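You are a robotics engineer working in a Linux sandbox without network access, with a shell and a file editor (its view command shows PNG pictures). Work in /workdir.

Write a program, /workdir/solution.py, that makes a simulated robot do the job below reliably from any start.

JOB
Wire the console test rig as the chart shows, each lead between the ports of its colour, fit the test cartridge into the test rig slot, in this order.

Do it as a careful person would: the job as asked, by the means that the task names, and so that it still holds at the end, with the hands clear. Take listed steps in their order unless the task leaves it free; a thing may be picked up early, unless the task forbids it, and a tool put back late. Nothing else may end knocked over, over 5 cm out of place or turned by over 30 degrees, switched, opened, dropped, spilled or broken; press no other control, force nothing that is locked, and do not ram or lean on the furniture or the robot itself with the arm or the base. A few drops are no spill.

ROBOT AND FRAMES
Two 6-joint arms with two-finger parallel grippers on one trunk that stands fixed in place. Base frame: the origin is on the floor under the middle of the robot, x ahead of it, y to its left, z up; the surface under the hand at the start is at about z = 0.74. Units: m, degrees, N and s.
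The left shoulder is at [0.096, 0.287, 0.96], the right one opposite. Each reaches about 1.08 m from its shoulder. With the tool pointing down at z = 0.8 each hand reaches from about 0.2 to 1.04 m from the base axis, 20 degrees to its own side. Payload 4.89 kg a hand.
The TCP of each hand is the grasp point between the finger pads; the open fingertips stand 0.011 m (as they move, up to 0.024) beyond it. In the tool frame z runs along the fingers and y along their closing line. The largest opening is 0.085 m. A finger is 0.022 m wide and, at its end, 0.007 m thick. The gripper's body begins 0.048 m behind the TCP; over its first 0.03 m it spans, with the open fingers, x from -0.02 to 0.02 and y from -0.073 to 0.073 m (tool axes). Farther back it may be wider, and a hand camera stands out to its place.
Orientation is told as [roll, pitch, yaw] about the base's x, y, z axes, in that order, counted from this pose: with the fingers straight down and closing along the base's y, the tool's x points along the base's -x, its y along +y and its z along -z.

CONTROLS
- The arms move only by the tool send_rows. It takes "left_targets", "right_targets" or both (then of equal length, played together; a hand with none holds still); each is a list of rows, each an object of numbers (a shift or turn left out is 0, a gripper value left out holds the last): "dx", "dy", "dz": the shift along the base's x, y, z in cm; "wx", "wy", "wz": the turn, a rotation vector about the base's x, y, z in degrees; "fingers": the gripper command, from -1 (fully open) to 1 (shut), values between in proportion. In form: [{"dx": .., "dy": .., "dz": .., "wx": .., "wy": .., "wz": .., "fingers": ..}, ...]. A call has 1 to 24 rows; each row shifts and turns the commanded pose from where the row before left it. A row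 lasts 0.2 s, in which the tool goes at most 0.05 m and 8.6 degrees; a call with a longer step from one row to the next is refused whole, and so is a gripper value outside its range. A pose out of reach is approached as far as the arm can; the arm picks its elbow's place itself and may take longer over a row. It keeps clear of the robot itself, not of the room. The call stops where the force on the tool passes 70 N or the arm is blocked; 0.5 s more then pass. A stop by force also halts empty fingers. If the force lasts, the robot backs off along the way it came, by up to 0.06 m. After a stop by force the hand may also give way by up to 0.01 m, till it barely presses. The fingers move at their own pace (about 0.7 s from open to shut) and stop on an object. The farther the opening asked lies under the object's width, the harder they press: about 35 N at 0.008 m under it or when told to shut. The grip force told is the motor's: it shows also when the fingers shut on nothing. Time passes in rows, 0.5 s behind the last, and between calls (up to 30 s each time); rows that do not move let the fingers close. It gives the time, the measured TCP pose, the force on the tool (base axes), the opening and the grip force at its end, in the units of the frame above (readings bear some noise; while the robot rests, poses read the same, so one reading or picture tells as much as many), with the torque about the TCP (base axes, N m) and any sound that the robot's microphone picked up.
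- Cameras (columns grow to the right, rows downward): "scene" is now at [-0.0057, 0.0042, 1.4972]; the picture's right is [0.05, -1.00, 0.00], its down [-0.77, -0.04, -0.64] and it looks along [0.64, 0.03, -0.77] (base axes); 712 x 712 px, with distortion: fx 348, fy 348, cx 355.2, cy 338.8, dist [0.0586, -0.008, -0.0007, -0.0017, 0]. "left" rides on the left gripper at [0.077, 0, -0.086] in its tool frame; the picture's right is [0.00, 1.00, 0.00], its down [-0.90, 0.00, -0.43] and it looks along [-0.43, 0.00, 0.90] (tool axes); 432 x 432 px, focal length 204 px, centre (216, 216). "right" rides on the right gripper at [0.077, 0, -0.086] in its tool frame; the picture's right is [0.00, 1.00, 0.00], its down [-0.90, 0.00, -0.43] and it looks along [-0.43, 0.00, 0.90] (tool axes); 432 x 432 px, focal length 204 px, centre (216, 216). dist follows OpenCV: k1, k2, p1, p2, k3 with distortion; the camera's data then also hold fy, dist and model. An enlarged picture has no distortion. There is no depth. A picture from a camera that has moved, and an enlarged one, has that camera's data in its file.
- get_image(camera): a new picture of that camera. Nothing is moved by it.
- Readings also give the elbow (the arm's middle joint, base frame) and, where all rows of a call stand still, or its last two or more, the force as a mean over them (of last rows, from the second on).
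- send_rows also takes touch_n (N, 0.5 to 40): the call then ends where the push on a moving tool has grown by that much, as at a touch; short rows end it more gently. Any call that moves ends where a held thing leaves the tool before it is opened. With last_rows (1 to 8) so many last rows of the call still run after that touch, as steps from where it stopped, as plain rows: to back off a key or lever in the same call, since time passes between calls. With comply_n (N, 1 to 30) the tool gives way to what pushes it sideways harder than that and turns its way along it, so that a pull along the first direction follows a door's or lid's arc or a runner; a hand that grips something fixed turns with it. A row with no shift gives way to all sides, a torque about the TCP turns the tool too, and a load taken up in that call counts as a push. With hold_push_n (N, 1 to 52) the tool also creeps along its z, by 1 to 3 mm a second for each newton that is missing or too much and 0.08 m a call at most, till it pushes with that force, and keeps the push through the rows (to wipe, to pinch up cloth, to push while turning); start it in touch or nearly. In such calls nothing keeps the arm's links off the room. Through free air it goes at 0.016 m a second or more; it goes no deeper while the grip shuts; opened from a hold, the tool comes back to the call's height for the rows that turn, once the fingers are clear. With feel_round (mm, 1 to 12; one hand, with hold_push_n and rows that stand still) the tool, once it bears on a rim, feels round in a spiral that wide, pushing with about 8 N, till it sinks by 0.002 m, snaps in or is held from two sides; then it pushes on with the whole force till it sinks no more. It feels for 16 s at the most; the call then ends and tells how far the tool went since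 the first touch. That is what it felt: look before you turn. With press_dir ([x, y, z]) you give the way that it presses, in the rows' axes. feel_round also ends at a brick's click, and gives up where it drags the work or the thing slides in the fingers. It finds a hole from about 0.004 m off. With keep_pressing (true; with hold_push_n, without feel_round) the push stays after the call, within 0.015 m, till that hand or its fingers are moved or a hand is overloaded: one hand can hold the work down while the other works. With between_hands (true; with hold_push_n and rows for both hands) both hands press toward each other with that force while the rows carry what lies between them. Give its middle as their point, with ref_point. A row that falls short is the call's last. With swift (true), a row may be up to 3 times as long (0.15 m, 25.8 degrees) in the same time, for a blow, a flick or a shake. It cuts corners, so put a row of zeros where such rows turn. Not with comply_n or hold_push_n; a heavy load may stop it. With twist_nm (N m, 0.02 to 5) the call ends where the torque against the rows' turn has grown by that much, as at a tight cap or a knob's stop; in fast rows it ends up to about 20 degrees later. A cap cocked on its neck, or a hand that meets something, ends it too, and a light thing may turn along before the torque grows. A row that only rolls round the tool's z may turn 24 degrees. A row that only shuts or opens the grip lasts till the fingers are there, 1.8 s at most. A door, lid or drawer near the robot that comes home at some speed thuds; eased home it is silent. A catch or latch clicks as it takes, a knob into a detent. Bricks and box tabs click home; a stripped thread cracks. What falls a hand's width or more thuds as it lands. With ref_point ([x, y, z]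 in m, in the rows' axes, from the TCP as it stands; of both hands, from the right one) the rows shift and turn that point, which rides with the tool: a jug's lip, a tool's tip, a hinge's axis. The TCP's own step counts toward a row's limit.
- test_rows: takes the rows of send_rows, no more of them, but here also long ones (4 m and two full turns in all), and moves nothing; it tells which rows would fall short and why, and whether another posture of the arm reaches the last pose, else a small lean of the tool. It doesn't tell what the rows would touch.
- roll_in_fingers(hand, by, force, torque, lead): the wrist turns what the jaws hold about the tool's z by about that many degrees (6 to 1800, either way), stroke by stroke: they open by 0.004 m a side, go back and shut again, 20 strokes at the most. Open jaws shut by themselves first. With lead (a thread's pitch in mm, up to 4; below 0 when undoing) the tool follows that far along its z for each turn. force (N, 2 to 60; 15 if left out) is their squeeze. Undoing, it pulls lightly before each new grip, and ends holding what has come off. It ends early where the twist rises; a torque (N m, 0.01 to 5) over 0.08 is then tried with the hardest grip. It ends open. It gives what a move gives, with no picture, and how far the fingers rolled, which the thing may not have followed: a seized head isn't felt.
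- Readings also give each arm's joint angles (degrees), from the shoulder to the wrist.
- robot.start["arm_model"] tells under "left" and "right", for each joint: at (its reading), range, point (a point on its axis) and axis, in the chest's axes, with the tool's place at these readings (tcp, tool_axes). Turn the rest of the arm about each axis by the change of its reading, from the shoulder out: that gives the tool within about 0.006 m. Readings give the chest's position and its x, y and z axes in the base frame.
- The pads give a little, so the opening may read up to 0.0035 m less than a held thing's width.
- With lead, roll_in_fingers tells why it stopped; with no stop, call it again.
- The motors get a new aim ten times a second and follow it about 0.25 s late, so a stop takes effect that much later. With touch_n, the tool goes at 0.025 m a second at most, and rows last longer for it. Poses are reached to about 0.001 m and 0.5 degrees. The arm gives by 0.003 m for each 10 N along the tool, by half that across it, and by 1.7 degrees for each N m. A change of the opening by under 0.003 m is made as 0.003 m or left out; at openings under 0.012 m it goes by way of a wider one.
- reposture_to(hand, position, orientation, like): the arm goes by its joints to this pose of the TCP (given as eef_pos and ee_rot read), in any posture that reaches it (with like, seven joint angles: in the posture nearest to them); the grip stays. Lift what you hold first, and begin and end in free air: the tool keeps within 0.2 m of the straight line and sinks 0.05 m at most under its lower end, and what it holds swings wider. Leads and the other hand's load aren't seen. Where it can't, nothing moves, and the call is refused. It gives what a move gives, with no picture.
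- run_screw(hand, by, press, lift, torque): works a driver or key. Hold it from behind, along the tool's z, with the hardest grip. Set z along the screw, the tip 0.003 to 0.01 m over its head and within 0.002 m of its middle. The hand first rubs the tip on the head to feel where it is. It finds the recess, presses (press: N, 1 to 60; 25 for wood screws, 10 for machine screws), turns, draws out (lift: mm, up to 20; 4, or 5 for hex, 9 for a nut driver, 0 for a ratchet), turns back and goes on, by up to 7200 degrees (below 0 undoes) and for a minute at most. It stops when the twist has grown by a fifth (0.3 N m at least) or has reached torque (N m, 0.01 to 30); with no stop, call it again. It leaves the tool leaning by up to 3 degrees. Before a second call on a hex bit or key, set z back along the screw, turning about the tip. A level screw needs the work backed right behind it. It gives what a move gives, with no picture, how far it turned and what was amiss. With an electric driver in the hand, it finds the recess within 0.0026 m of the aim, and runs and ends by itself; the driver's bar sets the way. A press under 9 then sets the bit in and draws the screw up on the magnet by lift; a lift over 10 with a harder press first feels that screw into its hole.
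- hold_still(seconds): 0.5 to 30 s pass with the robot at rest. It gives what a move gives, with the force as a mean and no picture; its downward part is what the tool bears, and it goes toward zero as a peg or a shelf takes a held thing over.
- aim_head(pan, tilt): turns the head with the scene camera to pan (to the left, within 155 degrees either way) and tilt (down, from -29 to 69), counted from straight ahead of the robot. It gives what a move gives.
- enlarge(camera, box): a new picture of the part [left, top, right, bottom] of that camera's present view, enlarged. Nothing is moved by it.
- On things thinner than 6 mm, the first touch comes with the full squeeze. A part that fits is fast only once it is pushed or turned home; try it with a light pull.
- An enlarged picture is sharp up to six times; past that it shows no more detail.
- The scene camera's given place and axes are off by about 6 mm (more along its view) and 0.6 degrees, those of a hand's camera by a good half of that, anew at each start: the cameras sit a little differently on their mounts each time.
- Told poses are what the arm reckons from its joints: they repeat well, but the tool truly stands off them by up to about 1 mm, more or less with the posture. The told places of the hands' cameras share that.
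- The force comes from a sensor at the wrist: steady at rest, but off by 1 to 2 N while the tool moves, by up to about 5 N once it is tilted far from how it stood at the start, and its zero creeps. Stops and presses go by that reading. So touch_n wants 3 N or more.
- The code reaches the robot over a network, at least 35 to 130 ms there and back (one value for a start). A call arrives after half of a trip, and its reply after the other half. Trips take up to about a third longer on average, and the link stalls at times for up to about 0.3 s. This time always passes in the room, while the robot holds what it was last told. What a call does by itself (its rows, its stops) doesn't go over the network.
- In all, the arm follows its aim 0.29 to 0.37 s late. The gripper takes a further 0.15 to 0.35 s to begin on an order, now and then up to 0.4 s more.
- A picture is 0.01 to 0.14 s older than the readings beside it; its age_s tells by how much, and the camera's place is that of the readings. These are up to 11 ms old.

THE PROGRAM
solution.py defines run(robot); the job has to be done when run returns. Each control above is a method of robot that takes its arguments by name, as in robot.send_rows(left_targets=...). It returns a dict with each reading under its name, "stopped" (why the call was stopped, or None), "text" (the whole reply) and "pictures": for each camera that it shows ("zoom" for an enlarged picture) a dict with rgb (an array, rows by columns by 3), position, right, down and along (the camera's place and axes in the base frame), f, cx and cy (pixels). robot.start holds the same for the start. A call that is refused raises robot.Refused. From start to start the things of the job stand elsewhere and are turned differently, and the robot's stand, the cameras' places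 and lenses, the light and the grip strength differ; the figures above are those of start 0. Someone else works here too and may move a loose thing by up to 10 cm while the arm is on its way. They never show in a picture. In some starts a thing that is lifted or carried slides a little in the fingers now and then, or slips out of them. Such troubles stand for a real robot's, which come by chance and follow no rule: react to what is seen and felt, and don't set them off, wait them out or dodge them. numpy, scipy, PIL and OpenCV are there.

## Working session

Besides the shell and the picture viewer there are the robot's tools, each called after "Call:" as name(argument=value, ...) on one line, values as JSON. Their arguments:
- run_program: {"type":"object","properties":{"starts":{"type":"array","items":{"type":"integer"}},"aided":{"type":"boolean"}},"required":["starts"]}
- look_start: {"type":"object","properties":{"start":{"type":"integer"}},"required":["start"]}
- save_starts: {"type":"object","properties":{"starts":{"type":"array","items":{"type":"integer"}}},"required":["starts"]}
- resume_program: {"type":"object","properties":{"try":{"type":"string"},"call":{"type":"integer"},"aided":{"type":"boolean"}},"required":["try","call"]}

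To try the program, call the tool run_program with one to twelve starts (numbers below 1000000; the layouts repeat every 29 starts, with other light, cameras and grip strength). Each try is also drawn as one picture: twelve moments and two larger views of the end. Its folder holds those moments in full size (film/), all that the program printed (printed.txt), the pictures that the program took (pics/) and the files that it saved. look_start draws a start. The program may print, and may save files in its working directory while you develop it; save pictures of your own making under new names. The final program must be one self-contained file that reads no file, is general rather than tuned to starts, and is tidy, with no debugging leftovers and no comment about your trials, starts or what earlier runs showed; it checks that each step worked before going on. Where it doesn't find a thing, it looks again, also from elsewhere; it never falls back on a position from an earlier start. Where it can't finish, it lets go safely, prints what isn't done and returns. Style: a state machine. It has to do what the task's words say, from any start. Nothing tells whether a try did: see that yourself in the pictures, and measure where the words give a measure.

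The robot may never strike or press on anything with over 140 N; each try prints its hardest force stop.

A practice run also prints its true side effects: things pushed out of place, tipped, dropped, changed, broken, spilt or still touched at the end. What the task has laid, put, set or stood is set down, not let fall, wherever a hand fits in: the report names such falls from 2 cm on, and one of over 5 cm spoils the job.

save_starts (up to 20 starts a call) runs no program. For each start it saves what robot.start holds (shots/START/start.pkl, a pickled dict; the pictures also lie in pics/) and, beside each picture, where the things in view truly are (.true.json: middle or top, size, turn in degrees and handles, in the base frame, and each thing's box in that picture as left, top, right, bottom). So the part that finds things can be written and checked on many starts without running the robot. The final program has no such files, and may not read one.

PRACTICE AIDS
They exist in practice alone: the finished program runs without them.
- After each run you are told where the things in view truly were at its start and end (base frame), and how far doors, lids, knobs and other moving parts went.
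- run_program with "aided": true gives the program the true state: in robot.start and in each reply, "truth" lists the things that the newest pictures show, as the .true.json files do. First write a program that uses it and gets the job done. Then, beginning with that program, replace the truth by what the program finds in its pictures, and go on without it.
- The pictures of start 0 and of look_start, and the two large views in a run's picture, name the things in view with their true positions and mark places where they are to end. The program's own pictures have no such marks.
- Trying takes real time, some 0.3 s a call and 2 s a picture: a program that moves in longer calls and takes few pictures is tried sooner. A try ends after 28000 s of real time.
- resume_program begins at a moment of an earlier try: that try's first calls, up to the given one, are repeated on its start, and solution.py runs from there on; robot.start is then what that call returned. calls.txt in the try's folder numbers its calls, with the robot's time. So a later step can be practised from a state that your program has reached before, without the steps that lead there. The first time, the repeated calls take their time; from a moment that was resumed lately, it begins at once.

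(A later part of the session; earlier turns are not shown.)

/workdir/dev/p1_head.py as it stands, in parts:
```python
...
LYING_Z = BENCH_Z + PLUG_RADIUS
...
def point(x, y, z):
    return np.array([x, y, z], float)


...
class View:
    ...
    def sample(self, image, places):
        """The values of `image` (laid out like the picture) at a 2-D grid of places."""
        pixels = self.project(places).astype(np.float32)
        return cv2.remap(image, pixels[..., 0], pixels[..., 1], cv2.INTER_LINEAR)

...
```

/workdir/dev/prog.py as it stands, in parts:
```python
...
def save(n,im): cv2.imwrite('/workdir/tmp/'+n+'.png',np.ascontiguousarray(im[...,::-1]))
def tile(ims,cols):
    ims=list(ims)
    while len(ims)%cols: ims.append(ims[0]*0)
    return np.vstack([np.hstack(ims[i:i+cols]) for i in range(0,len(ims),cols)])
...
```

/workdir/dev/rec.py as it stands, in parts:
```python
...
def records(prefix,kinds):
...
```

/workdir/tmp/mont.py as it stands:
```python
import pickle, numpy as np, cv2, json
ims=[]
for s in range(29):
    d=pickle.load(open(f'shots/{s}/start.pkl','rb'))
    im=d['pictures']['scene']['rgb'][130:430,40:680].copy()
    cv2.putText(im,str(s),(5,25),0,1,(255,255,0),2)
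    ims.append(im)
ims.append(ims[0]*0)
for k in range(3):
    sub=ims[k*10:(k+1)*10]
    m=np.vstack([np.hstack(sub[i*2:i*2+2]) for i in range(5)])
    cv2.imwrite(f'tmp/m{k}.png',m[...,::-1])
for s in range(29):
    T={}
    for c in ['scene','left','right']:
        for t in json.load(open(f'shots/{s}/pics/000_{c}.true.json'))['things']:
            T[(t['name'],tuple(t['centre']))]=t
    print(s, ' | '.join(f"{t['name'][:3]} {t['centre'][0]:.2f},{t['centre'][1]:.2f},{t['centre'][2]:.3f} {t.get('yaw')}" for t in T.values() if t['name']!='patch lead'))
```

```bash
cd /workdir; sed -n 400,600p dev/p6_job.py; cat dev/tail.py; cat dev/x4.py; cat dev/sum2.py
```

```text
        return self.check_hold if self.pushes < 3 else self.put_down

    def release_plug(self):
        self.hand.grip(WIDE_OPENING)
        self.hand.shift(0.05 * Z - 0.01 * X, speed=0.08)
        self.lead.seated.append(self.port)
        self.hold = None
        return self.choose_lead

    def unplug(self):
        """Draw the plug out of its port, to put it in anew."""
        lead = self.lead
        self.hold, self.pushes = Hold.usual(lead.least_pitch), 0
        pose = self.hold.pose(port_at(self.port))
        self.use(self.hand_for(pose))
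        hand = self.hand
        hand.travel(pose.shifted(0.03 * Z), opening=WIDE_OPENING)
        hand.move(pose, touch_n=5)
        hand.grip(0.0)
        lead.seated.remove(self.port)
        if not self.holds_plug():
            return self.recover
        hand.shift(-(PIN_LENGTH[lead.colour] + 0.02) * X, speed=0.02)
        return self.raise_plug if lead.seated else self.lay_lead

    def check_wiring(self):
        """Look down on the plugs, and put in anew any that is not home."""
        for middle in sorted((0.25, 0.10, -0.07, -0.23), key=lambda y: -y * self.hand.side):
            place = port_at(middle) - 0.03 * X
            self.use(self.hand_for(Pose(port_at(middle) + 0.18 * Z)))
            self.hand.travel(self.hand.viewpoint(place, 0.26))
            view = self.hand.look(place, 130)
            LOG('wiring', view, middle)
        return self.find_cartridge

    # ---- the cartridge

    def sight_slot(self):
        """Measure the rig's place anew by the slot, seen from above. False if that was not found."""
        hand = self.hand
        for distance in (0.22, 0.28):
            hand.travel(hand.viewpoint(SLOT, distance))
            frame = find_slot(hand.look(SLOT, 130))
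            LOG('slot', frame and (frame.to_base(SLOT) - SLOT, frame.yaw))
            if frame:
                hand.set_frame(hand.frame.then(frame))
                return True
        return False

    def cartridge_places(self):
        """Places at which to look for the cartridge, the likeliest first."""
        yield self.cartridge_place
        self.use(None)
        view = self.scene_view(point(0.0, 0.25, PORT_Z), 300)
        pixels = cartridge_pixels(view)
        if pixels is not None:
            yield view.at_height(pixels.mean(axis=0), PORT_Z)
        for x, y in ((0.08, 0.50), (0.12, 0.28), (0.12, 0.05), (-0.10, 0.10), (-0.10, 0.40)):
            yield point(x, y, PORT_Z)

    def find_cartridge(self):
        """Look at the cartridge from above and from its sides, till its pose and its label are seen."""
        self.cartridge_turns += 1
        if self.cartridge_turns > MAX_TURNS:
            return self.fail("the cartridge could not be fitted")
        hand = self.hands[0]
        self.use(hand)
        self.sight_slot()
        for place in self.cartridge_places():
            self.use(hand)
            hand.travel(hand.viewpoint(place, 0.28), opening=MAX_OPENING)
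            view = hand.look(place, 260)
            pixels = cartridge_pixels(view)
            if pixels is not None:
                break
        else:
            return self.find_cartridge if self.cartridge_turns < 3 else self.fail("the cartridge was not found")
        place = view.at_height(pixels.mean(axis=0), 0.81)
        views, self.cartridge = [], None
        for yaw, pitch in ((0, 0), (90, 35), (0, 35), (-90, 35), (-150, 30), (150, 30)):
            pose = hand.viewpoint(place, 0.22, yaw, pitch)
            if not hand.reaches(pose) or pose.clearance(WIRED_RIG, MAX_OPENING) < 0.02:
                continue
            hand.travel(pose)
            view = hand.look(place, 170)
            if cartridge_pixels(view) is not None:
                views.append(view)
                self.cartridge = fit_cartridge(views) if len(views) > 1 else None
            if self.cartridge:
                place = self.cartridge.middle
                if self.cartridge.label_seen:
                    break
        self.cartridge_place = place
        LOG('cartridge', self.cartridge)
        return self.take_cartridge if self.cartridge else self.find_cartridge

    def standing_pose(self, grasp):
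        """A pose in which the hand can stand the cartridge on the free spot, or None."""
        for yaw in (0, -45, 45, -90, 90, -135, 135):
            pose = grasp.standing(FREE_SPOT, yaw)
            poses = pose, pose.backed_off(0.05), pose.at_least(TRAVEL_Z)
            if all(map(self.hand.reaches, poses)) and pose.clearance(WIRED_RIG, grasp.opening) > 0.006:
                return pose
        return None

    def take_cartridge(self):
        """Grip the cartridge by its top if it stands upright; else so that it can be turned."""
        hand = self.hand
        grasp = next(filter(self.standing_pose, grasps(self.cartridge, hand)), None)
        LOG('grasp', grasp)
        if not grasp:
            return self.fail("the fingers can't get at the cartridge")
        hand.travel(grasp.pose.backed_off(0.05), opening=grasp.opening)
        if not self.cartridge.shows_in(hand.look(self.cartridge.middle, 200)):
            return self.find_cartridge
        hand.settle()
        if not hand.move(grasp.pose, touch_n=4):
            hand.move(hand.pose.backed_off(0.002))
        hand.grip(0.0)
        self.grasp = grasp
        short = (grasp.pose.position - hand.actual.position) @ grasp.pose.axes[:, 2]
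        LOG('taken', hand.width, short)
        if not self.holds_cartridge() or short > 0.008:
            return self.release_cartridge(self.find_cartridge)
        grasp.foot = (grasp.pose.carries(grasp.foot) - hand.actual.position) @ hand.actual.axes * (1, 0, 1)
        return self.stand_cartridge if grasp.slot_yaw is None else self.push_cartridge

    def holds_cartridge(self):
        return abs(self.hand.width - self.grasp.width) < 0.004

    def release_cartridge(self, next_state):
        """Open the fingers and draw them clear, then go on with the given state."""
        hand = self.hand
        hand.grip(self.grasp.opening)
        hand.move(hand.pose.backed_off(0.05), speed=0.06)
        self.cartridge_place = hand.pose.carries(0.09 * Z)
        self.cartridge_place[2] = PORT_Z
        self.grasp = None
        return next_state

    def stand_cartridge(self):
        """Stand the cartridge on the bench beside the rig, to take it anew from there."""
        hand, pose = self.hand, self.standing_pose(self.grasp)
        hand.travel(pose.shifted(0.025 * Z), speed=0.1)
        if self.holds_cartridge():
            hand.move(pose.shifted(-0.008 * Z), speed=0.01, touch_n=4)
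        return self.release_cartridge(self.find_cartridge)

    def push_cartridge(self):
        """Carry the cartridge to the slot and push it home: straight at first, and after a miss by feel."""
        hand, grasp = self.hand, self.grasp
        over = hand.within_wrist_range(grasp.standing(SLOT + 0.02 * Z, grasp.slot_yaw))
        lifted = hand.pose.shifted(0.02 * Z).at_least(over.position[2])
        hand.move(lifted, Pose(lifted.position, over.yaw), over, speed=0.1)
        if not self.holds_cartridge():
            return self.release_cartridge(self.find_cartridge)
        hand.settle()
        hand.move(over)
        hand.sounds = ""
        hand.move(over.shifted(-(0.02 + SLOT_DEPTH + 0.009) * Z), speed=0.01, touch_n=24)
        LOG('cpush', hand.sounds, hand.actual.carries(grasp.foot) - SLOT, hand.read('force'))
        if "snap" not in hand.sounds and self.holds_cartridge():
            hand.move(hand.actual.shifted(0.003 * Z), speed=0.02)
            hand.feel_in(-Z, 26)
            LOG('cfeel', hand.sounds, hand.actual.carries(grasp.foot) - SLOT, hand.read('force'))
        if hand.is_fast(Z):
            return self.release_cartridge(self.check_cartridge)
        hand.move(over, speed=0.03)
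        return self.stand_cartridge if self.holds_cartridge() else self.release_cartridge(self.find_cartridge)

    def check_cartridge(self):
        """See from the front that the cartridge stands in the slot and shows its label."""
        fitted = Cartridge(SLOT + (CARTRIDGE_SIZE[2] / 2 - SLOT_DEPTH) * Z, np.eye(3))
        for pitch in (35, 50):
            self.hand.travel(self.hand.viewpoint(fitted.middle, 0.24, 0.0, pitch), opening=MAX_OPENING)
            contrast = fitted.label_contrast(self.hand.look(fitted.middle, 130))
            LOG('label', contrast)
            if contrast > 0.35:
                return self.finish
        return self.find_cartridge

    # ---- the end

    def finish(self):
        self.use(None)
        print("Done: the rig is wired and the cartridge is fitted.")

    def give_up(self):
        """Let go safely, clear the hands away and tell what is left."""
        if self.hold:
            self.put_down()
        if self.grasp:
            self.stand_cartridge()
        self.use(None)
        left = [f"the {lead.colour} lead" for lead in self.leads if lead.free_ports] + ["the cartridge"]
        print(f"Stopped, as {self.trouble}. Not done: {', '.join(left)}.")


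def run(robot):
    Job(robot).run()


# ======== dev logging
import pickle, traceback
RECORD = []
TRUTH = [None]
np.set_printoptions(precision=4, suppress=True, linewidth=200)
class Spy:
    def __init__(s, robot): s._r = robot; s.start = robot.start; s.Refused = robot.Refused; s.n = 0; s.t = 0; s.texts = []
    def __getattr__(s, name):
        f = getattr(s._r, name)
        def call(**kw):
            r = f(**kw); s.n += 1; s.t = r.get('time_s', s.t)
            if r.get('truth') and r.get('pictures'): TRUTH[0] = r['truth']
            if 'heard' in r['text']: note('heard', r['text'].partition('heard:')[2].strip().split('\n')[0][:40])
            if r.get('stopped') and 'as was asked' not in r['stopped']: note('STOP', r['stopped'][:200])
            s.texts.append((s.n, name, r['text']))
            return r
        return call
SPY = [None]; JOB = [None]; LINES = []
def note(*a):
    LINES.append(f'{SPY[0].n:3d} {SPY[0].t:5.1f} ' + ' '.join(str(x) for x in a))
def mm(v): return str((np.asarray(v) * 1000).round(1))
def true_plugs(hand, colour):
    out = []
    for t in TRUTH[0] or []:
        if 'plug' in t['name']:
            p = Plug(hand.frame.to_rig(np.array(t['centre'])), wrap(t['yaw'] + 90 - hand.frame.yaw), t['tilt'] - 90)
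            for q in (p, Plug(p.front, wrap(p.yaw + 180), p.pitch)):
                out.append(Plug(q.at((0.036 - PIN_LENGTH[colour]) / 2), q.yaw, q.pitch))
    return out
def versus(plug):
    j = JOB[0]; T = true_plugs(j.hand, j.lead.colour)
    if not T: return ''
    t = min(T, key=lambda t: np.linalg.norm(t.front - plug.front))
    return f'err{mm((plug.front - t.front) @ turn(plug.yaw))} dyaw {wrap(plug.yaw - t.yaw):.1f} dpitch {plug.pitch - t.pitch:.1f} (true {t.pitch})'
def P(p): return f'({p.front[0]:.3f},{p.front[1]:.3f},{p.front[2]:.4f} y{p.yaw:.0f} p{p.pitch:.1f} s{p.score:.2f})'
def slim(v): return dict(position=v.picture['position'], frame=(JOB[0].hand.frame.origin, JOB[0].hand.frame.yaw), mount=JOB[0].hand.mount)
def PP(p): return (p.front.copy(), p.yaw, p.pitch)
def LOG(kind, *a):
    j = JOB[0]
    if kind == 'state':
        JOB[0] = j = a[1]; note('==', a[0], j.lead.colour if j.lead else '', j.hand.name if j.hand else '')
    elif kind == 'move':
        if (not a[1] and 'touch_n' not in a[6]) or (a[1] and np.linalg.norm(a[3]) > 0.003): note('MOVE', a[0], a[1], mm(a[3]), round(a[4], 1), a[5])
    elif kind == 'settle': note('settle', mm(a[0]), a[1].round(1))
    elif kind == 'calib': note('calib', a[0], a[1].origin, round(a[1].yaw, 2), mm(a[2]), len(a[3]), mm([np.median(a[3]), a[3].max()]))
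    elif kind == 'spot': note('spot', a[0], a[1])
    elif kind == 'found':
        note('found', [P(p) + f' room {a[1].room_beside(p) * 1000:.0f}' for p in a[0]], a[1].lead_across(j.lead.colour))
        RECORD.append(dict(kind=kind, colour=j.lead.colour, view=slim(a[1].view), plugs=[PP(p) for p in a[0]], truth=[PP(p) for p in true_plugs(j.hand, j.lead.colour)], middle=a[1].places[200, 200]))
    elif kind == 'close':
        note('close', P(a[1]), round(a[2], 2), round(a[3], 2), versus(a[1]))
        RECORD.append(dict(kind=kind, colour=j.lead.colour, view=slim(a[4]), guess=PP(a[0]), truth=[PP(p) for p in true_plugs(j.hand, j.lead.colour)]))
    elif kind == 'gripped': note('gripped', versus(a[0]), f'room {a[1] * 1000:.0f} off', mm(a[2]), 'w', a[3], 'hold', mm(a[4].front), round(a[4].level, 1))
    elif kind == 'inhand':
        note('inhand moved', mm((a[1].front - a[0].front) @ turn(a[0].yaw)), f'p {a[1].pitch - a[0].pitch:.1f} ({a[1].pitch:.1f})', round(a[2], 2), round(a[3], 2), versus(a[1]), 'w', j.hand.width, 'port', j.port, j.trail)
        RECORD.append(dict(kind=kind, colour=j.lead.colour, view=slim(a[4]), guess=PP(a[0]), truth=[PP(p) for p in true_plugs(j.hand, j.lead.colour)]))
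    elif kind == 'port': note('port', None if a[0] is None else mm(a[0]))
    elif kind == 'pushed': note('pushed', a[0], mm(a[1]), a[2])
    elif kind == 'wiring': RECORD.append(dict(kind=kind, view=slim(a[0]), middle=a[1], truth=[(t['name'], j.hand.frame.to_rig(np.array(t['centre']))) for t in TRUTH[0] or [] if 'plug' in t['name']]))
    elif kind == 'cartridge':
        t = [(j.hand.frame.to_rig(np.array(t['centre'])), t['tilt']) for t in TRUTH[0] or [] if 'cartridge' in t['name']]
        note(kind, a[0] and (a[0].middle, a[0].axes.T.round(2).tolist(), a[0].label_seen), t)
    elif kind in ('cand', 'hang', 'collar'): pass
    else: note(kind, *a)
def run(robot):
    SPY[0] = Spy(robot)
    try:
        globals().get('Trial', Job)(SPY[0]).run()
    except Exception:
        traceback.print_exc(); LINES.append(traceback.format_exc())
    finally:
        open('log.txt', 'w').write('\n'.join(LINES) + '\n'); pickle.dump((RECORD, SPY[0].texts), open('out.pkl', 'wb'))
        states = [l.split()[3] for l in LINES if ' == ' in l]
        print({s: states.count(s) for s in ('survey', 'find_plug', 'take_plug', 'push_plug', 'put_down', 'recover', 'unplug', 'find_cartridge', 'stand_cartridge') if s in states})

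import time
class Trial(Job):
    def __init__(s, robot):
        super().__init__(robot); s.leads = [l for l in s.leads if l.colour in ('white', 'yellow', 'blue')]
    def choose_lead(s):
        if s.lead and s.lead.seated: s.leads.remove(s.lead)
        return super().choose_lead() if s.leads else None
    def watch(s):
        rows = []
        for i in range(14):
            r = s.robot.get_image(camera='scene'); time.sleep(0.1 if i < 10 else 1.25)
            f = s.hold.plug(s.hand.actual).front
            ps = [s.hand.frame.to_rig(np.array(t['centre'])) for t in r['truth'] if 'plug' in t['name'] and 0.752 < t['centre'][2] < 1.0]
            ps = [p for p in ps if np.linalg.norm(p[:2] - f[:2]) < 0.14]
            rows.append((min(ps, key=lambda p: np.linalg.norm(p[:2] - f[:2])) - f) * 1000 if ps else [0, 0, 0])
        note('SWING', s.lead.colour, *[str(np.array(rows)[:, k].round().astype(int).tolist()) for k in (0, 1)], round(np.array(rows)[:, 2].min()))
_LOG = LOG
def LOG(kind, *a):
    if kind == 'hang': a[0].watch()
    _LOG(kind, *a)
import sys,glob,re
fs=sorted(glob.glob(f'runs/{sys.argv[1]}_start*/log.txt'),key=lambda f:int(re.search(r'start(\d+)',f)[1]))
if sys.argv[2:]: fs=[f for f in fs if re.search(r'start(\d+)',f)[1] in sys.argv[2:]]
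for f in fs:
    row=''; print('---',f.split('/')[1]); rows=[]; last=None
    for l in open(f):
        w=l.split()
        if len(w)<3 or not w[0].isdigit(): rows.append(l.rstrip()); continue
        k=w[2]
        if k=='==':
            if w[3] in('find_plug','unplug','find_cartridge','check_wiring') and not (w[3]=='unplug' and 'F' in row and 'ok' not in row):
                if row: rows.append(row)
                row=f'{w[0]:>3} {w[4][:3] if len(w)>5 else "---"}'
            if w[3] in('unplug','put_down','recover','survey','stand_cartridge','give_up'): row+=' '+w[3].upper()
        elif k=='found':
            ps=re.findall(r'\((\S+),(\S+),\S+ y(\S+) p\S+ s(\S+)\) room (\d+)',l)
            row+=' F'+('0' if not ps else f'{len(ps)}' if len(ps)>1 else f'({float(ps[0][0])*1000:.0f},{float(ps[0][1])*1000:.0f},y{ps[0][2]},r{ps[0][4]})')+('' if w[-1]=='None' else '^'+w[-1][:3])
        elif k=='close':
            m=re.search(r'\) (\S+) (\S+)',l)
            if float(m[1])<.2 or float(m[2])<.5: row+=f' CLOSE{m[1]}/{m[2]}'
        elif k=='gripped':
            m=re.search(r' w (\S+)',l)
            if not .0115<float(m[1])<.0135: row+=f' W{m[1]}'
        elif k=='inhand':
            m=re.search(r'\) (\S+) (\S+) err\[(.*?)\].*dpitch (\S+)',l); t=re.search(r'port (\S+) (\S+)',l)
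            e=[round(float(x),1) for x in m[3].split()] if m else None
            row+=f' >{float(t[1])*1000:.0f}{"L" if float(t[2])>0 else "R"}'+(f'[{e[0]},{e[2]},p{m[4]}]' if m and (abs(float(m[4]))>2.5 or abs(e[2])>1.5 or abs(e[0]-1)>2.5) else '')+(f'q{m[1]}/{m[2]}' if m and (float(m[1])<.2 or float(m[2])<.3) else '')
        elif k=='port' and w[3]=='None': row+=' NOPORT'
        elif k in('pushed','cpush','cfeel'): row+=' ok' if 'snap' in l else ' MISS'+re.search(r'\[.*?\]',l)[0].replace(' ','_').replace('__','_')
        elif k=='heard' and w[3]!='snap': row+=' '+w[3]
        elif k=='STOP' and 'sank' not in l: row+=' STOP:'+l.split('hand):')[1][:40].strip()
        elif k=='MOVE': row+=' MOVE'
        elif k=='slot' and w[3]=='None': row+=' NOSLOT'
    rows.append(row)
    print(' | '.join(re.sub(r'^ *\d+ ','',r) if r.endswith('ok') and not re.search('MISS|UNPL|PUT|STOP|F0|MOVE',r) else r for r in rows if r.strip()!='SURVEY'))
```

```bash
cd /workdir; ls runs | tail -40; python3 dev/sum2.py 015; ls runs/015_start1*; cat dev/prog.py dev/rec.py dev/mont.py
```

```text
011_start3
011_start9
012_start1
012_start2
012_start3
012_start5
012_start6
012_start9
013_start0
013_start12
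013_start3
013_start7
014_start1
014_start10
014_start11
014_start13
014_start14
014_start2
014_start3
014_start4
014_start5
014_start6
014_start8
014_start9
015_start0
015_start1
015_start10
015_start11
015_start2
015_start3
015_start4
015_start5
015_start6
015_start7
015_start8
015_start9
016_start0
016_start1
016_start5
016_start8
--- 015_start0
--- F2 >102R ok | whi F(-73,-138,y-71,r30) >-72L ok | red F2 >56R ok | red F(-117,-163,y-79,r30) >-117L ok | 119 yel F2 CLOSE0.0/0.46 | 123 yel F2 CLOSE0.0/0.44 | 127 yel F2 CLOSE0.0/0.46 | 131 yel F2 CLOSE0.0/0.48 | 135 yel F2 CLOSE0.0/0.48 | 139 yel F2 CLOSE0.0/0.48 | 143 yel F2 CLOSE0.0/0.46 | 147 yel F2 CLOSE0.0/0.46 | 151 yel F2 CLOSE0.0/0.46 | 155 yel F2 CLOSE0.0/0.46 | 159 yel F2 CLOSE0.0/0.46 | 163 yel F2 CLOSE0.0/0.5 | 167 yel MOVE F2 CLOSE0.0/0.5 | 171 yel F2 MOVE CLOSE0.0/0.5 GIVE_UP
--- 015_start1
--- F2 >102R ok | whi F(-93,-139,y-76,r30) >-72L ok | red F2 >56R ok | red F(-113,-102,y-83,r30) >-117L ok | yel F2 >-27L ok | yel F(-46,195,y59,r30) >147R ok | bla F2 >207L ok | bla F(-123,433,y80,r30) >298R ok | blu F2 >-171R ok | 226 blu F(7,-465,y-77,r30) UNPLUG pop >-171R[1.2,0.5,p-3.6] MISS[-5.7_-0.4_-1._] >-171R[0.9,0.7,p-3.7] ok | 256 blu F(-13,-448,y-63,r30) UNPLUG pop >-171R[1.3,-0.1,p-3.0] MISS[-4.6_-0.7_-1.4] >-171R ok | blu F(-97,-433,y-75,r30) >-284L ok | 306 --- | 314 --- MISS[_0.0002_-0.0004_-0.0011] ok
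--- 015_start2
--- F2 >102R ok | whi F(-58,-135,y-66,r30) >-72L ok | red F2 >56R ok |  99 red F(-21,-110,y-37,r30) UNPLUG pop >56R ok | red F(-94,-100,y-72,r30) >-117L ok | yel F2 >-27L ok | yel F(-50,196,y61,r30) >147R ok | bla F2 >207L ok | bla F(-114,399,y85,r30) >298R ok | blu F2 >-171R ok | 246 blu F(-141,-400,y-161,r30) UNPLUG pop >-171R ok | blu F(-109,-380,y-37,r30) >-284L ok | 286 --- | 295 --- MOVE ok
--- 015_start3
--- F2 >102R ok | whi F(-57,-137,y-66,r30) >-72L ok | red F2 >56R[0.5,-1.8,p0.7] ok | red F(-82,-110,y-63,r30) >-117L ok | yel F2 >-27L ok | 141 yel F(-83,194,y123,r30) UNPLUG pop >-27L ok | 161 yel F(-84,194,y121,r30) UNPLUG pop >-27L ok | yel F(-91,191,y123,r30) >147R ok | bla F2 >207L[2.0,-1.7,p0.1] ok | 223 bla F(-24,431,y53,r30) UNPLUG pop >207L ok | bla F(-115,440,y77,r30) >298R[1.5,-1.7,p-0.2] ok | blu F2 >-171R ok | 286 blu F(-74,-403,y-69,r30) >-284L MISS[-2.8_0.2_0.1] >-284L ok | 316 --- | --- ok
--- 015_start4
--- F2 >102R ok | whi F(-71,-135,y-70,r30) >-72L ok | red F2 >56R ok | red F(-56,-168,y-64,r30) >-117L ok | yel F2 >-27L ok | yel F(-48,195,y61,r30) >147R ok | 163 bla F2 W0.0 PUT_DOWN | 173 bla F2^yel W0.0 PUT_DOWN | 183 bla F2^yel W0.0 PUT_DOWN | 193 bla F2 W0.0 PUT_DOWN | 203 bla F2 W0.0 PUT_DOWN | 213 bla F2 W0.0 PUT_DOWN | bla F2 W0.0115 >207L ok | 245 bla F0 F(65,454,y33,r30) UNPLUG pop >207L ok | 274 bla F(-28,461,y62,r30) UNPLUG pop >207L ok | 294 bla F(-37,464,y65,r30) UNPLUG pop >207L ok | 314 bla F(-31,462,y63,r30) UNPLUG pop >207L ok | bla F(-98,452,y75,r30) >298R ok | blu F2 >-171R ok | blu F(-108,-411,y-93,r30) >-284L ok | 397 --- | 406 --- MOVE ok
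--- 015_start5
--- F2 >102R ok | whi F(-78,-136,y-72,r30) >-72L ok | red F2 >56R ok |  99 red F(-22,-82,y-27,r10) UNPLUG pop >56R ok | red F(-59,-128,y-58,r30) >-117L ok | 139 yel F2 >-27L[-9.1,-8.6,p-30.1]q0.0/0.96 PUT_DOWN | 156 yel F(-72,48,y-39,r30) >-27L[5.1,-1.8,p-5.8] MISS[_2.3_0.9_-2.4] >-27L[5.0,-1.7,p-5.0] MISS[-0.9_0.9_-2.8] >-27L[5.5,-2.2,p-5.1] MISS[-0.8_1.3_-2.8] PUT_DOWN | 201 yel F2 >-27L[-9.1,-8.0,p-30.0]q0.0/0.83 PUT_DOWN | 218 yel F2 >-27L[-8.5,-8.2,p-30.1]q0.0/0.9 PUT_DOWN | 235 yel F(-82,52,y-43,r10) >-27L[-4.2,-14.8,p-30.2]q0.0/0.81 PUT_DOWN | 252 yel F(-67,55,y-12,r10) >-27L[-10.7,-7.9,p-31.1]q0.0/0.94 PUT_DOWN | 269 yel F2 >-27L[-9.1,-8.2,p-30.7]q0.0/0.85 PUT_DOWN | 286 yel F2 >-27L[-9.7,-8.1,p-31.1]q0.0/0.88 PUT_DOWN | 303 yel F2 >-27L[-9.4,-8.7,p-29.5]q0.1/0.79 PUT_DOWN | 320 yel F(-94,35,y-64,r16) >-27L[-10.6,-7.6,p-32.0]q0.0/0.94 PUT_DOWN | 337 yel F2 >-27L[-8.6,-8.3,p-27.9]q0.0/0.71 PUT_DOWN | 354 yel F(-69,59,y-34,r10) >-27L[4.9,-2.5,p-5.1] MISS[_3.5_1._-1.3] >-27L[6.3,-3.0,p-3.7] ok | 386 yel F(-116,115,y42,r30) >147R[-12.0,-8.8,p-29.8]q0.0/0.88 PUT_DOWN | 401 yel F(-63,58,y16,r19) >147R[-10.8,-8.6,p-29.2]q0.0/0.94 PUT_DOWN GIVE_UP
--- 015_start6
--- F2 >102R ok | whi F(-59,-77,y-33,r30) >-72L ok | red F2 >56R ok | red F(-125,-144,y-88,r30) >-117L ok | yel F2 >-27L ok | yel F(-51,201,y62,r30) >147R ok | bla F2 >207L ok | bla F(-105,441,y77,r30) >298R ok | blu F2 >-171R ok | 226 blu F(18,-465,y-78,r30) UNPLUG pop thud >-171R[0.5,0.4,p-3.4] MISS[-7.1_0.1_-0.8] >-171R[1.0,-0.1,p-3.7] ok | 256 blu F(-25,-444,y-58,r30) UNPLUG pop >-171R ok | blu F(-86,-447,y-73,r30) >-284L ok | 296 --- | 304 --- MISS[_0.0008_-0.0001_-0.__] ok
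--- 015_start7
--- F2 >102R ok | whi F(-127,-121,y-81,r30) >-72L ok | red F2 >56R ok |  99 red F(-48,-168,y-60,r30) >-117L MOVE ok | yel F2 >-27L ok | yel F(-52,202,y63,r30) >147R ok | bla F2 >207L ok | bla F(-118,434,y79,r30) >298Rq0.8/0.29 ok | blu F2 >-171R ok | blu F(-75,-399,y-68,r30) >-284L ok | 247 --- | 255 --- MOVE ok
--- 015_start8
--- F2 >102R ok | whi F(-60,-135,y-67,r30) >-72L ok | red F2 >56R[3.2,-3.0,p1.5] ok |  99 red F(-38,-153,y-54,r30) >-117L[2.3,-3.9,p0.7] MOVE ok | yel F2 >-27L[-0.2,-2.0,p0.3] ok | 142 yel F(-54,204,y63,r30) >147R[4.7,-4.4,p2.4] MOVE ok | bla F2 >207L[-0.1,-2.8,p-0.3] ok | bla F(-119,437,y79,r30) >298R[2.8,-3.4,p-1.2] ok | blu F2 >-171R ok | 228 blu F0 F0 UNPLUG pop >-171R[2.7,-1.6,p0.2] ok | 257 blu F0 F0 UNPLUG pop >-171R ok | 286 blu F0 F0 UNPLUG pop thud >-171R ok | 315 blu F0 F0 UNPLUG pop >-171R PUT_DOWN | blu F(-81,-262,y46,r30) >-171R ok | blu F(-117,-374,y-69,r30) >-284L ok | 381 --- | 390 --- MOVE ok
--- 015_start9
 34 --- F2^blu | blu F2 >-171R ok | blu F(-76,-401,y-68,r30) >-284L ok | whi F2 >102R ok | whi F(-59,-138,y-67,r30) >-72L ok | 120 red F2^bla | 123 bla F3^red | red F2^bla >56R ok | red F(-65,-160,y-66,r30) >-117L ok | bla F3 >207L ok | bla F(-140,414,y85,r30) >298R ok | yel F2 >-27L ok | 231 yel F(-126,223,y98,r9) UNPLUG pop >-27L ok | 251 yel F(-124,225,y96,r9) UNPLUG pop >-27L ok | 271 yel F(-127,232,y99,r10) UNPLUG pop >-27L ok | 291 yel F(-124,225,y97,r10) UNPLUG pop >-27L ok | 311 yel F(-123,227,y97,r9) UNPLUG pop >-27L ok | 331 yel F(-123,228,y97,r10) UNPLUG pop >-27L ok | 351 yel F(-123,223,y96,r10) UNPLUG pop >-27L ok | 371 yel F(-121,231,y96,r10) UNPLUG pop >-27L ok | 391 yel F(-123,224,y96,r10) UNPLUG pop >-27L ok | 411 yel F(-122,232,y97,r10) UNPLUG pop >-27L ok | 431 yel F(-122,224,y96,r10) UNPLUG pop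 >-27L ok | 451 yel F(-122,232,y97,r10) UNPLUG pop >-27L ok | 471 yel F(-122,232,y96,r11) UNPLUG pop >-27L ok GIVE_UP
--- 015_start10
--- F2 >102R ok | whi F(-109,-83,y-81,r30) >-72L ok | red F2 >56R ok | red F(-58,-149,y-61,r30) >-117L ok | yel F2 >-27L ok | yel F(-63,187,y64,r30) >147R ok | bla F2 >207L ok | 183 bla F(-102,435,y71,r30) >298R MISS[-2.1_-0.2_-1._] >298R ok | 213 blu F2 >-171R MISS[-0.6_-0.7_-0.7] >-171R ok | blu F(-111,-385,y-74,r30) >-284L ok | 266 --- | --- ok
--- 015_start11
--- F2 >102R ok | whi F(-52,-134,y-64,r30) >-72L ok | red F2 >56R ok | red F(-93,-128,y-74,r30) >-117L ok | yel F2 >-27L ok | yel F(-98,190,y134,r30) >147R ok | bla F(-49,490,y-38,r30) >207L[7.7,-1.0,p-1.2] ok | bla F(-126,420,y73,r30) >298R ok | blu F2 >-171R ok | blu F(-55,-402,y-64,r30) >-284L ok | 246 --- | 255 --- MOVE ok
runs/015_start1:
calls.txt
film
film.png
log.txt
out.pkl
pics
printed.txt
solution.py

runs/015_start10:
calls.txt
film
film.png
log.txt
out.pkl
pics
printed.txt
solution.py

runs/015_start11:
calls.txt
film
film.png
log.txt
out.pkl
pics
printed.txt
solution.py
import glob,json,pickle,sys,time,os
def LOG(*a): LOGS.append(a)
LOGS=[]
for _f in sorted(glob.glob('/workdir/dev/p[0-9]*_*.py')): exec(compile(open(_f).read(),_f,'exec'))
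np.set_printoptions(precision=4,suppress=True,linewidth=160)
def pic(f):
    j=json.load(open(f[:-4]+'.json')); c={k:(np.array(v) if isinstance(v,list) else v) for k,v in j.items()}; c['rgb']=cv2.imread(f)[...,::-1].copy(); return c
def save(n,im): cv2.imwrite('/workdir/tmp/'+n+'.png',np.ascontiguousarray(im[...,::-1]))
def tile(ims,cols):
    ims=list(ims)
    while len(ims)%cols: ims.append(ims[0]*0)
    return np.vstack([np.hstack(ims[i:i+cols]) for i in range(0,len(ims),cols)])
def draw_plug(im,view,plug,col=(255,0,255),k=1):
    for u in view.project(plug.outline(view.position)[0]): cv2.circle(im,tuple(((u+.5)*k*16-8).astype(int)),12,col,-1,cv2.LINE_AA,4)
def draw_box(im,view,box,col=(255,255,0),k=1):
    c=box_points(box); u=((view.project(c)+.5)*k).astype(int)
    for i in range(8):
        for b in (1,2,4):
            if not i&b: cv2.line(im,tuple(u[i]),tuple(u[i|b]),col,1)
PAL=dict(bench=(0,90,0),white=(255,255,255),black=(120,120,120),red=(255,0,0),yellow=(255,255,0),blue=(0,80,255),purple=(200,0,255))
def paint(cm): return np.clip(sum(cm[k][...,None]*np.array(c) for k,c in PAL.items()),0,255).astype(np.uint8)
from prog import *
def records(prefix,kinds):
    out=[]
    for run in sorted(glob.glob(f'/workdir/runs/{prefix}_start*')):
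        if not os.path.exists(run+'/out.pkl'): continue
        R,_=pickle.load(open(run+'/out.pkl','rb'))
        files=sorted(glob.glob(run+'/pics/*zoom.json'),key=lambda f:int(os.path.basename(f).split('_')[0]))
        pos=np.array([json.load(open(f))['position'] for f in files]); last=0
        def view(v,start):
            d=np.linalg.norm(pos-v['position'],axis=1); d[:start]+=1
            i=int(np.argmin(d)); w=View(pic(files[i][:-5]+'.png'),Frame(*v['frame']),v['mount']); w.file=files[i]; return w,i
        for r in R:
            if r['kind'] not in kinds: continue
            r['view'],last=view(r['view'],last); last+=1
            if 'over' in r: r['over'],_=view(r['over'],0)
            r['run']=os.path.basename(run); out.append(r)
    return out
def true_near(r,guess):
    best=None
    for f,y,p in r['truth']:
        t=Plug(f,y,p); L=0.036-PIN_LENGTH[r['colour']]
        if abs(wrap(y-guess.yaw))>90 and not r.get('fixed'): c=t.at(-L/2); t=Plug(c,wrap(y+180),p); t.front=t.at(L/2)
        if best is None or np.linalg.norm(t.front-guess.front)<np.linalg.norm(best.front-guess.front): best=t
    return best
import sys,glob,cv2,numpy as np,os
def mont(files,out,cols=3,size=432):
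    ims=[]
    for f in files:
        im=cv2.imread(f); im=cv2.resize(im,(size,size),interpolation=cv2.INTER_AREA)
        cv2.putText(im,os.path.basename(f)[:-4],(3,15),0,0.5,(0,255,255),1); ims.append(im)
    while len(ims)%cols: ims.append(ims[0]*0)
    cv2.imwrite(out,np.vstack([np.hstack(ims[i:i+cols]) for i in range(0,len(ims),cols)]))
if __name__=='__main__':
    run=sorted(glob.glob(f'runs/{sys.argv[1]}*'))[-1]
    cols=int(sys.argv[2]); size=int(sys.argv[3])
    fs=sorted(glob.glob(run+'/pics/*.png'),key=lambda f:int(os.path.basename(f).split('_')[0]))
    sel=[]
    for a in sys.argv[4:]:
        lo,hi=(map(int,a.split('-')) if '-' in a else (int(a),int(a)))
        sel+=[f for f in fs if lo<=int(os.path.basename(f).split('_')[0])<=hi]
    mont(sel,'tmp/a.png',cols,size); print(run,len(sel))
```

View /workdir/runs/015_start7/film.png

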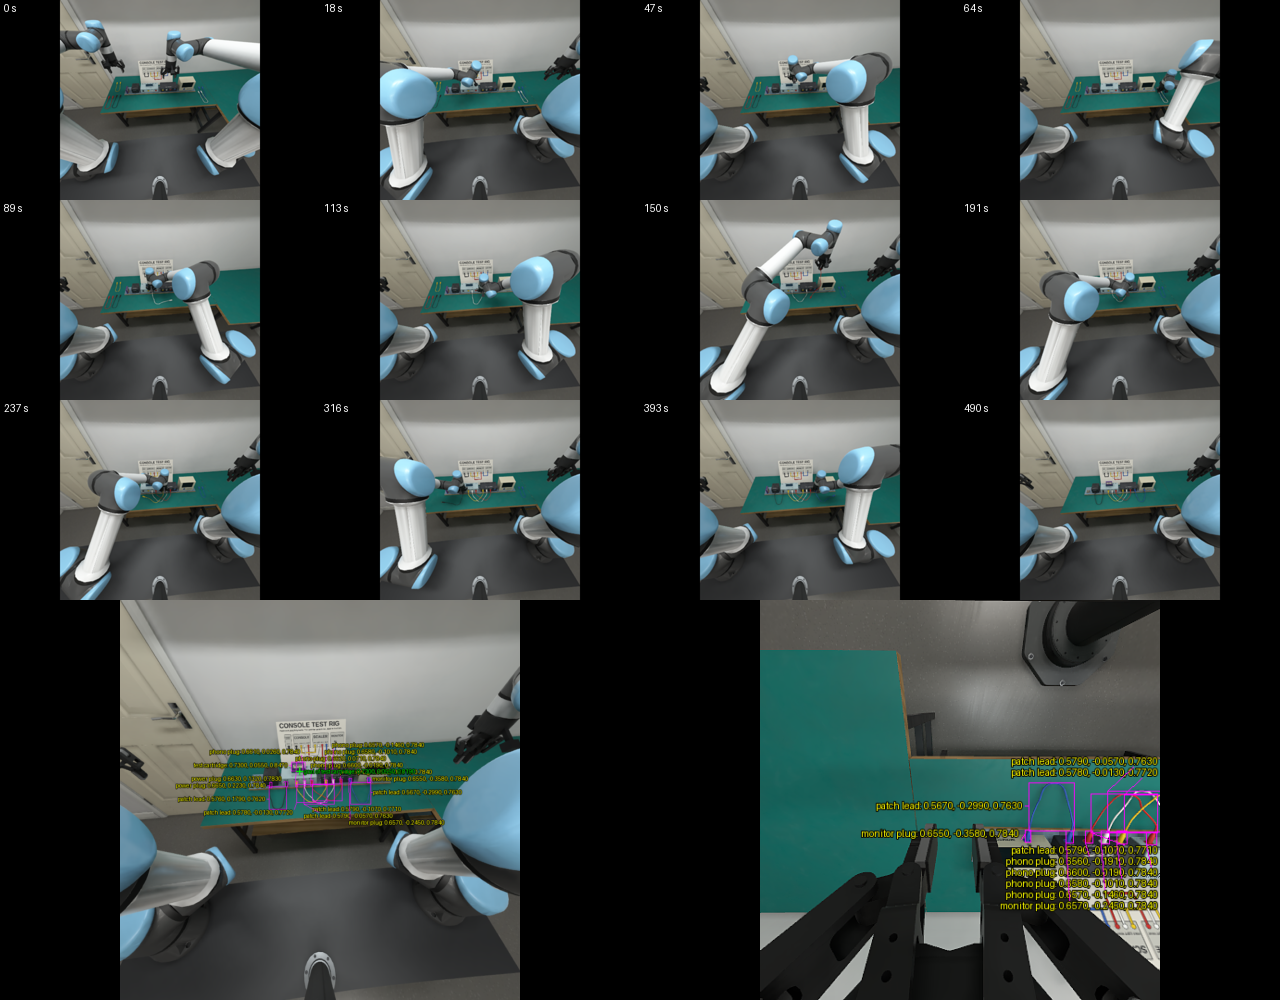

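```bash
cd /workdir/dev; cat > t7.py <<'E'
from rec import *
run=sys.argv[1]; starts=sys.argv[2].split(',')
R=records(run,('found',))
ims=[]
for s in starts:
    for col in ('white','red','yellow','black','blue'):
        rs=[r for r in R if r['run']==f'{run}_start{s}' and r['colour']==col and abs(r['middle'][0]+0.1)<0.002]
        if not rs: ims.append(np.zeros((200,300,3),np.uint8)); continue
        r=rs[0]; v=r['view']
        xs=np.linspace(0.04,-0.22,200); ys=r['middle'][1]+np.linspace(0.195,-0.195,300)
        im=v.sample(v.rgb,point(0,0,LYING_Z)+xs[:,None,None]*X+ys[None,:,None]*Y).copy()
        cv2.putText(im,f'{s} {col}',(3,12),0,0.4,(255,255,0),1); ims.append(im)
save('a',tile(ims,5))
E
python3 t7.py 015 1,2,3,4,6,8
```

```text
(no output)
```

View /workdir/tmp/a.png

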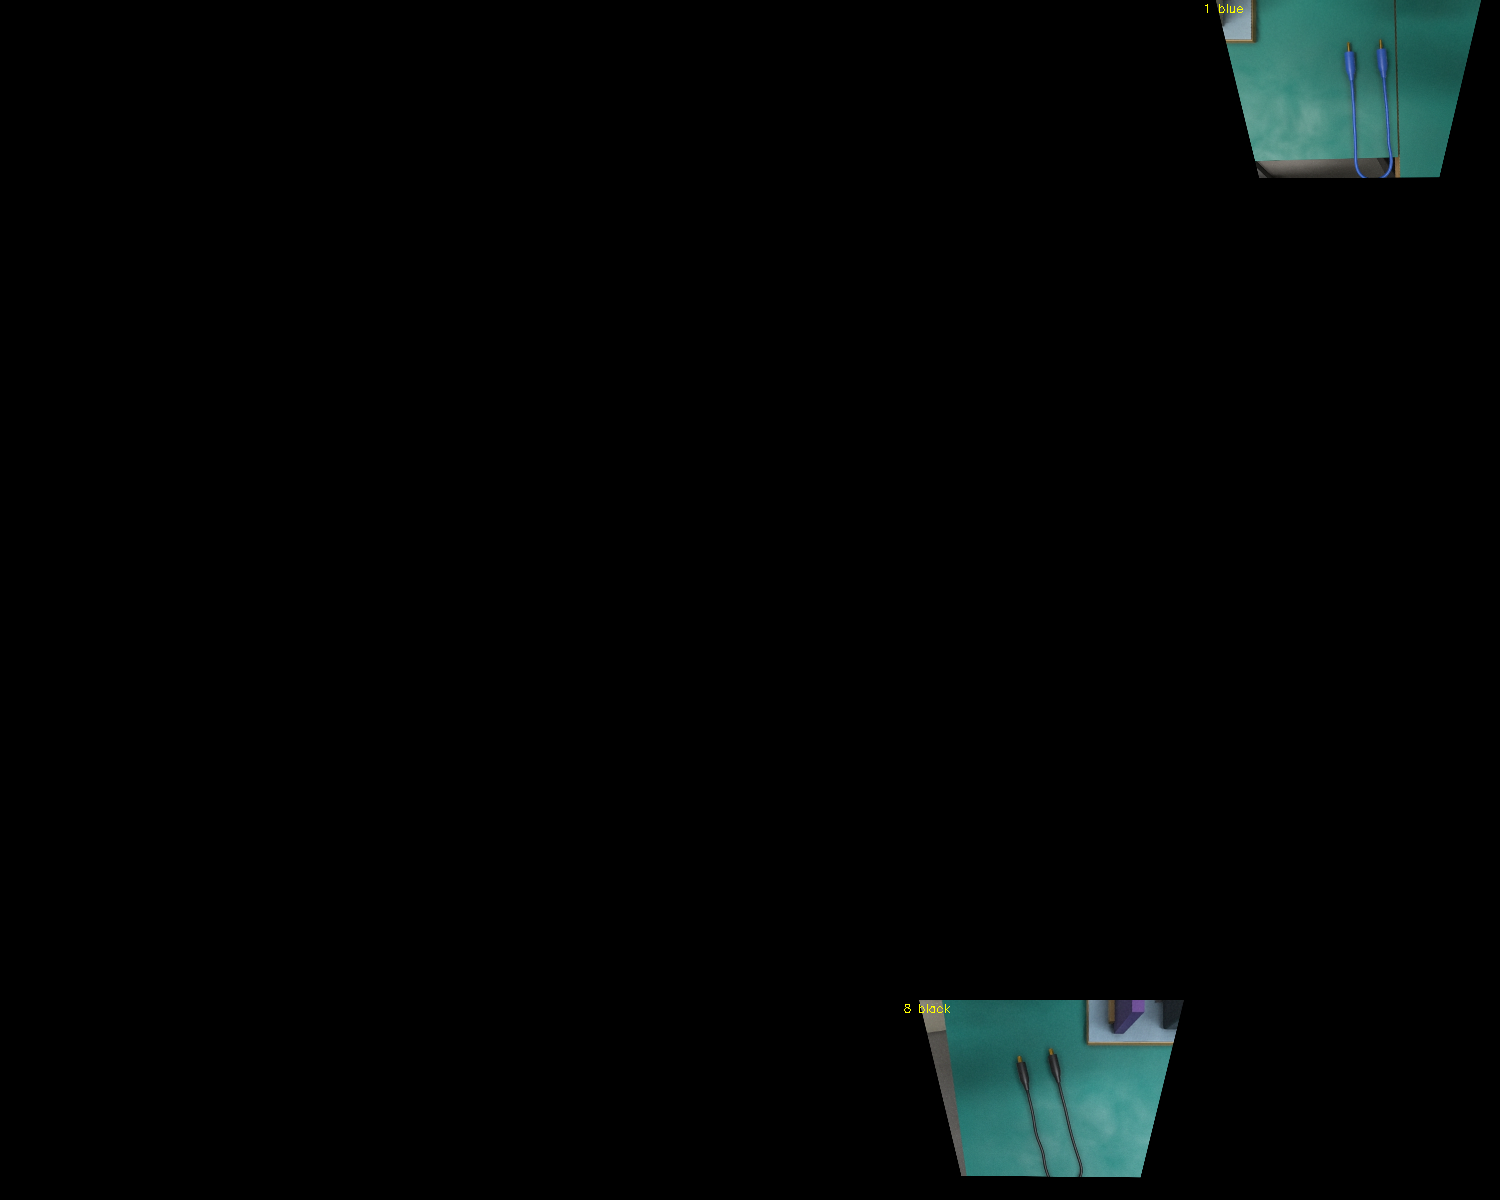

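```bash
cd /workdir/dev; sed -i "s/abs(r\['middle'\]\[0\]+0.1)<0.002/abs(r['middle'][0]+0.12)<0.0005/" t7.py; python3 t7.py 015 1,2,3,4,6,8
```

```text
(no output)
```

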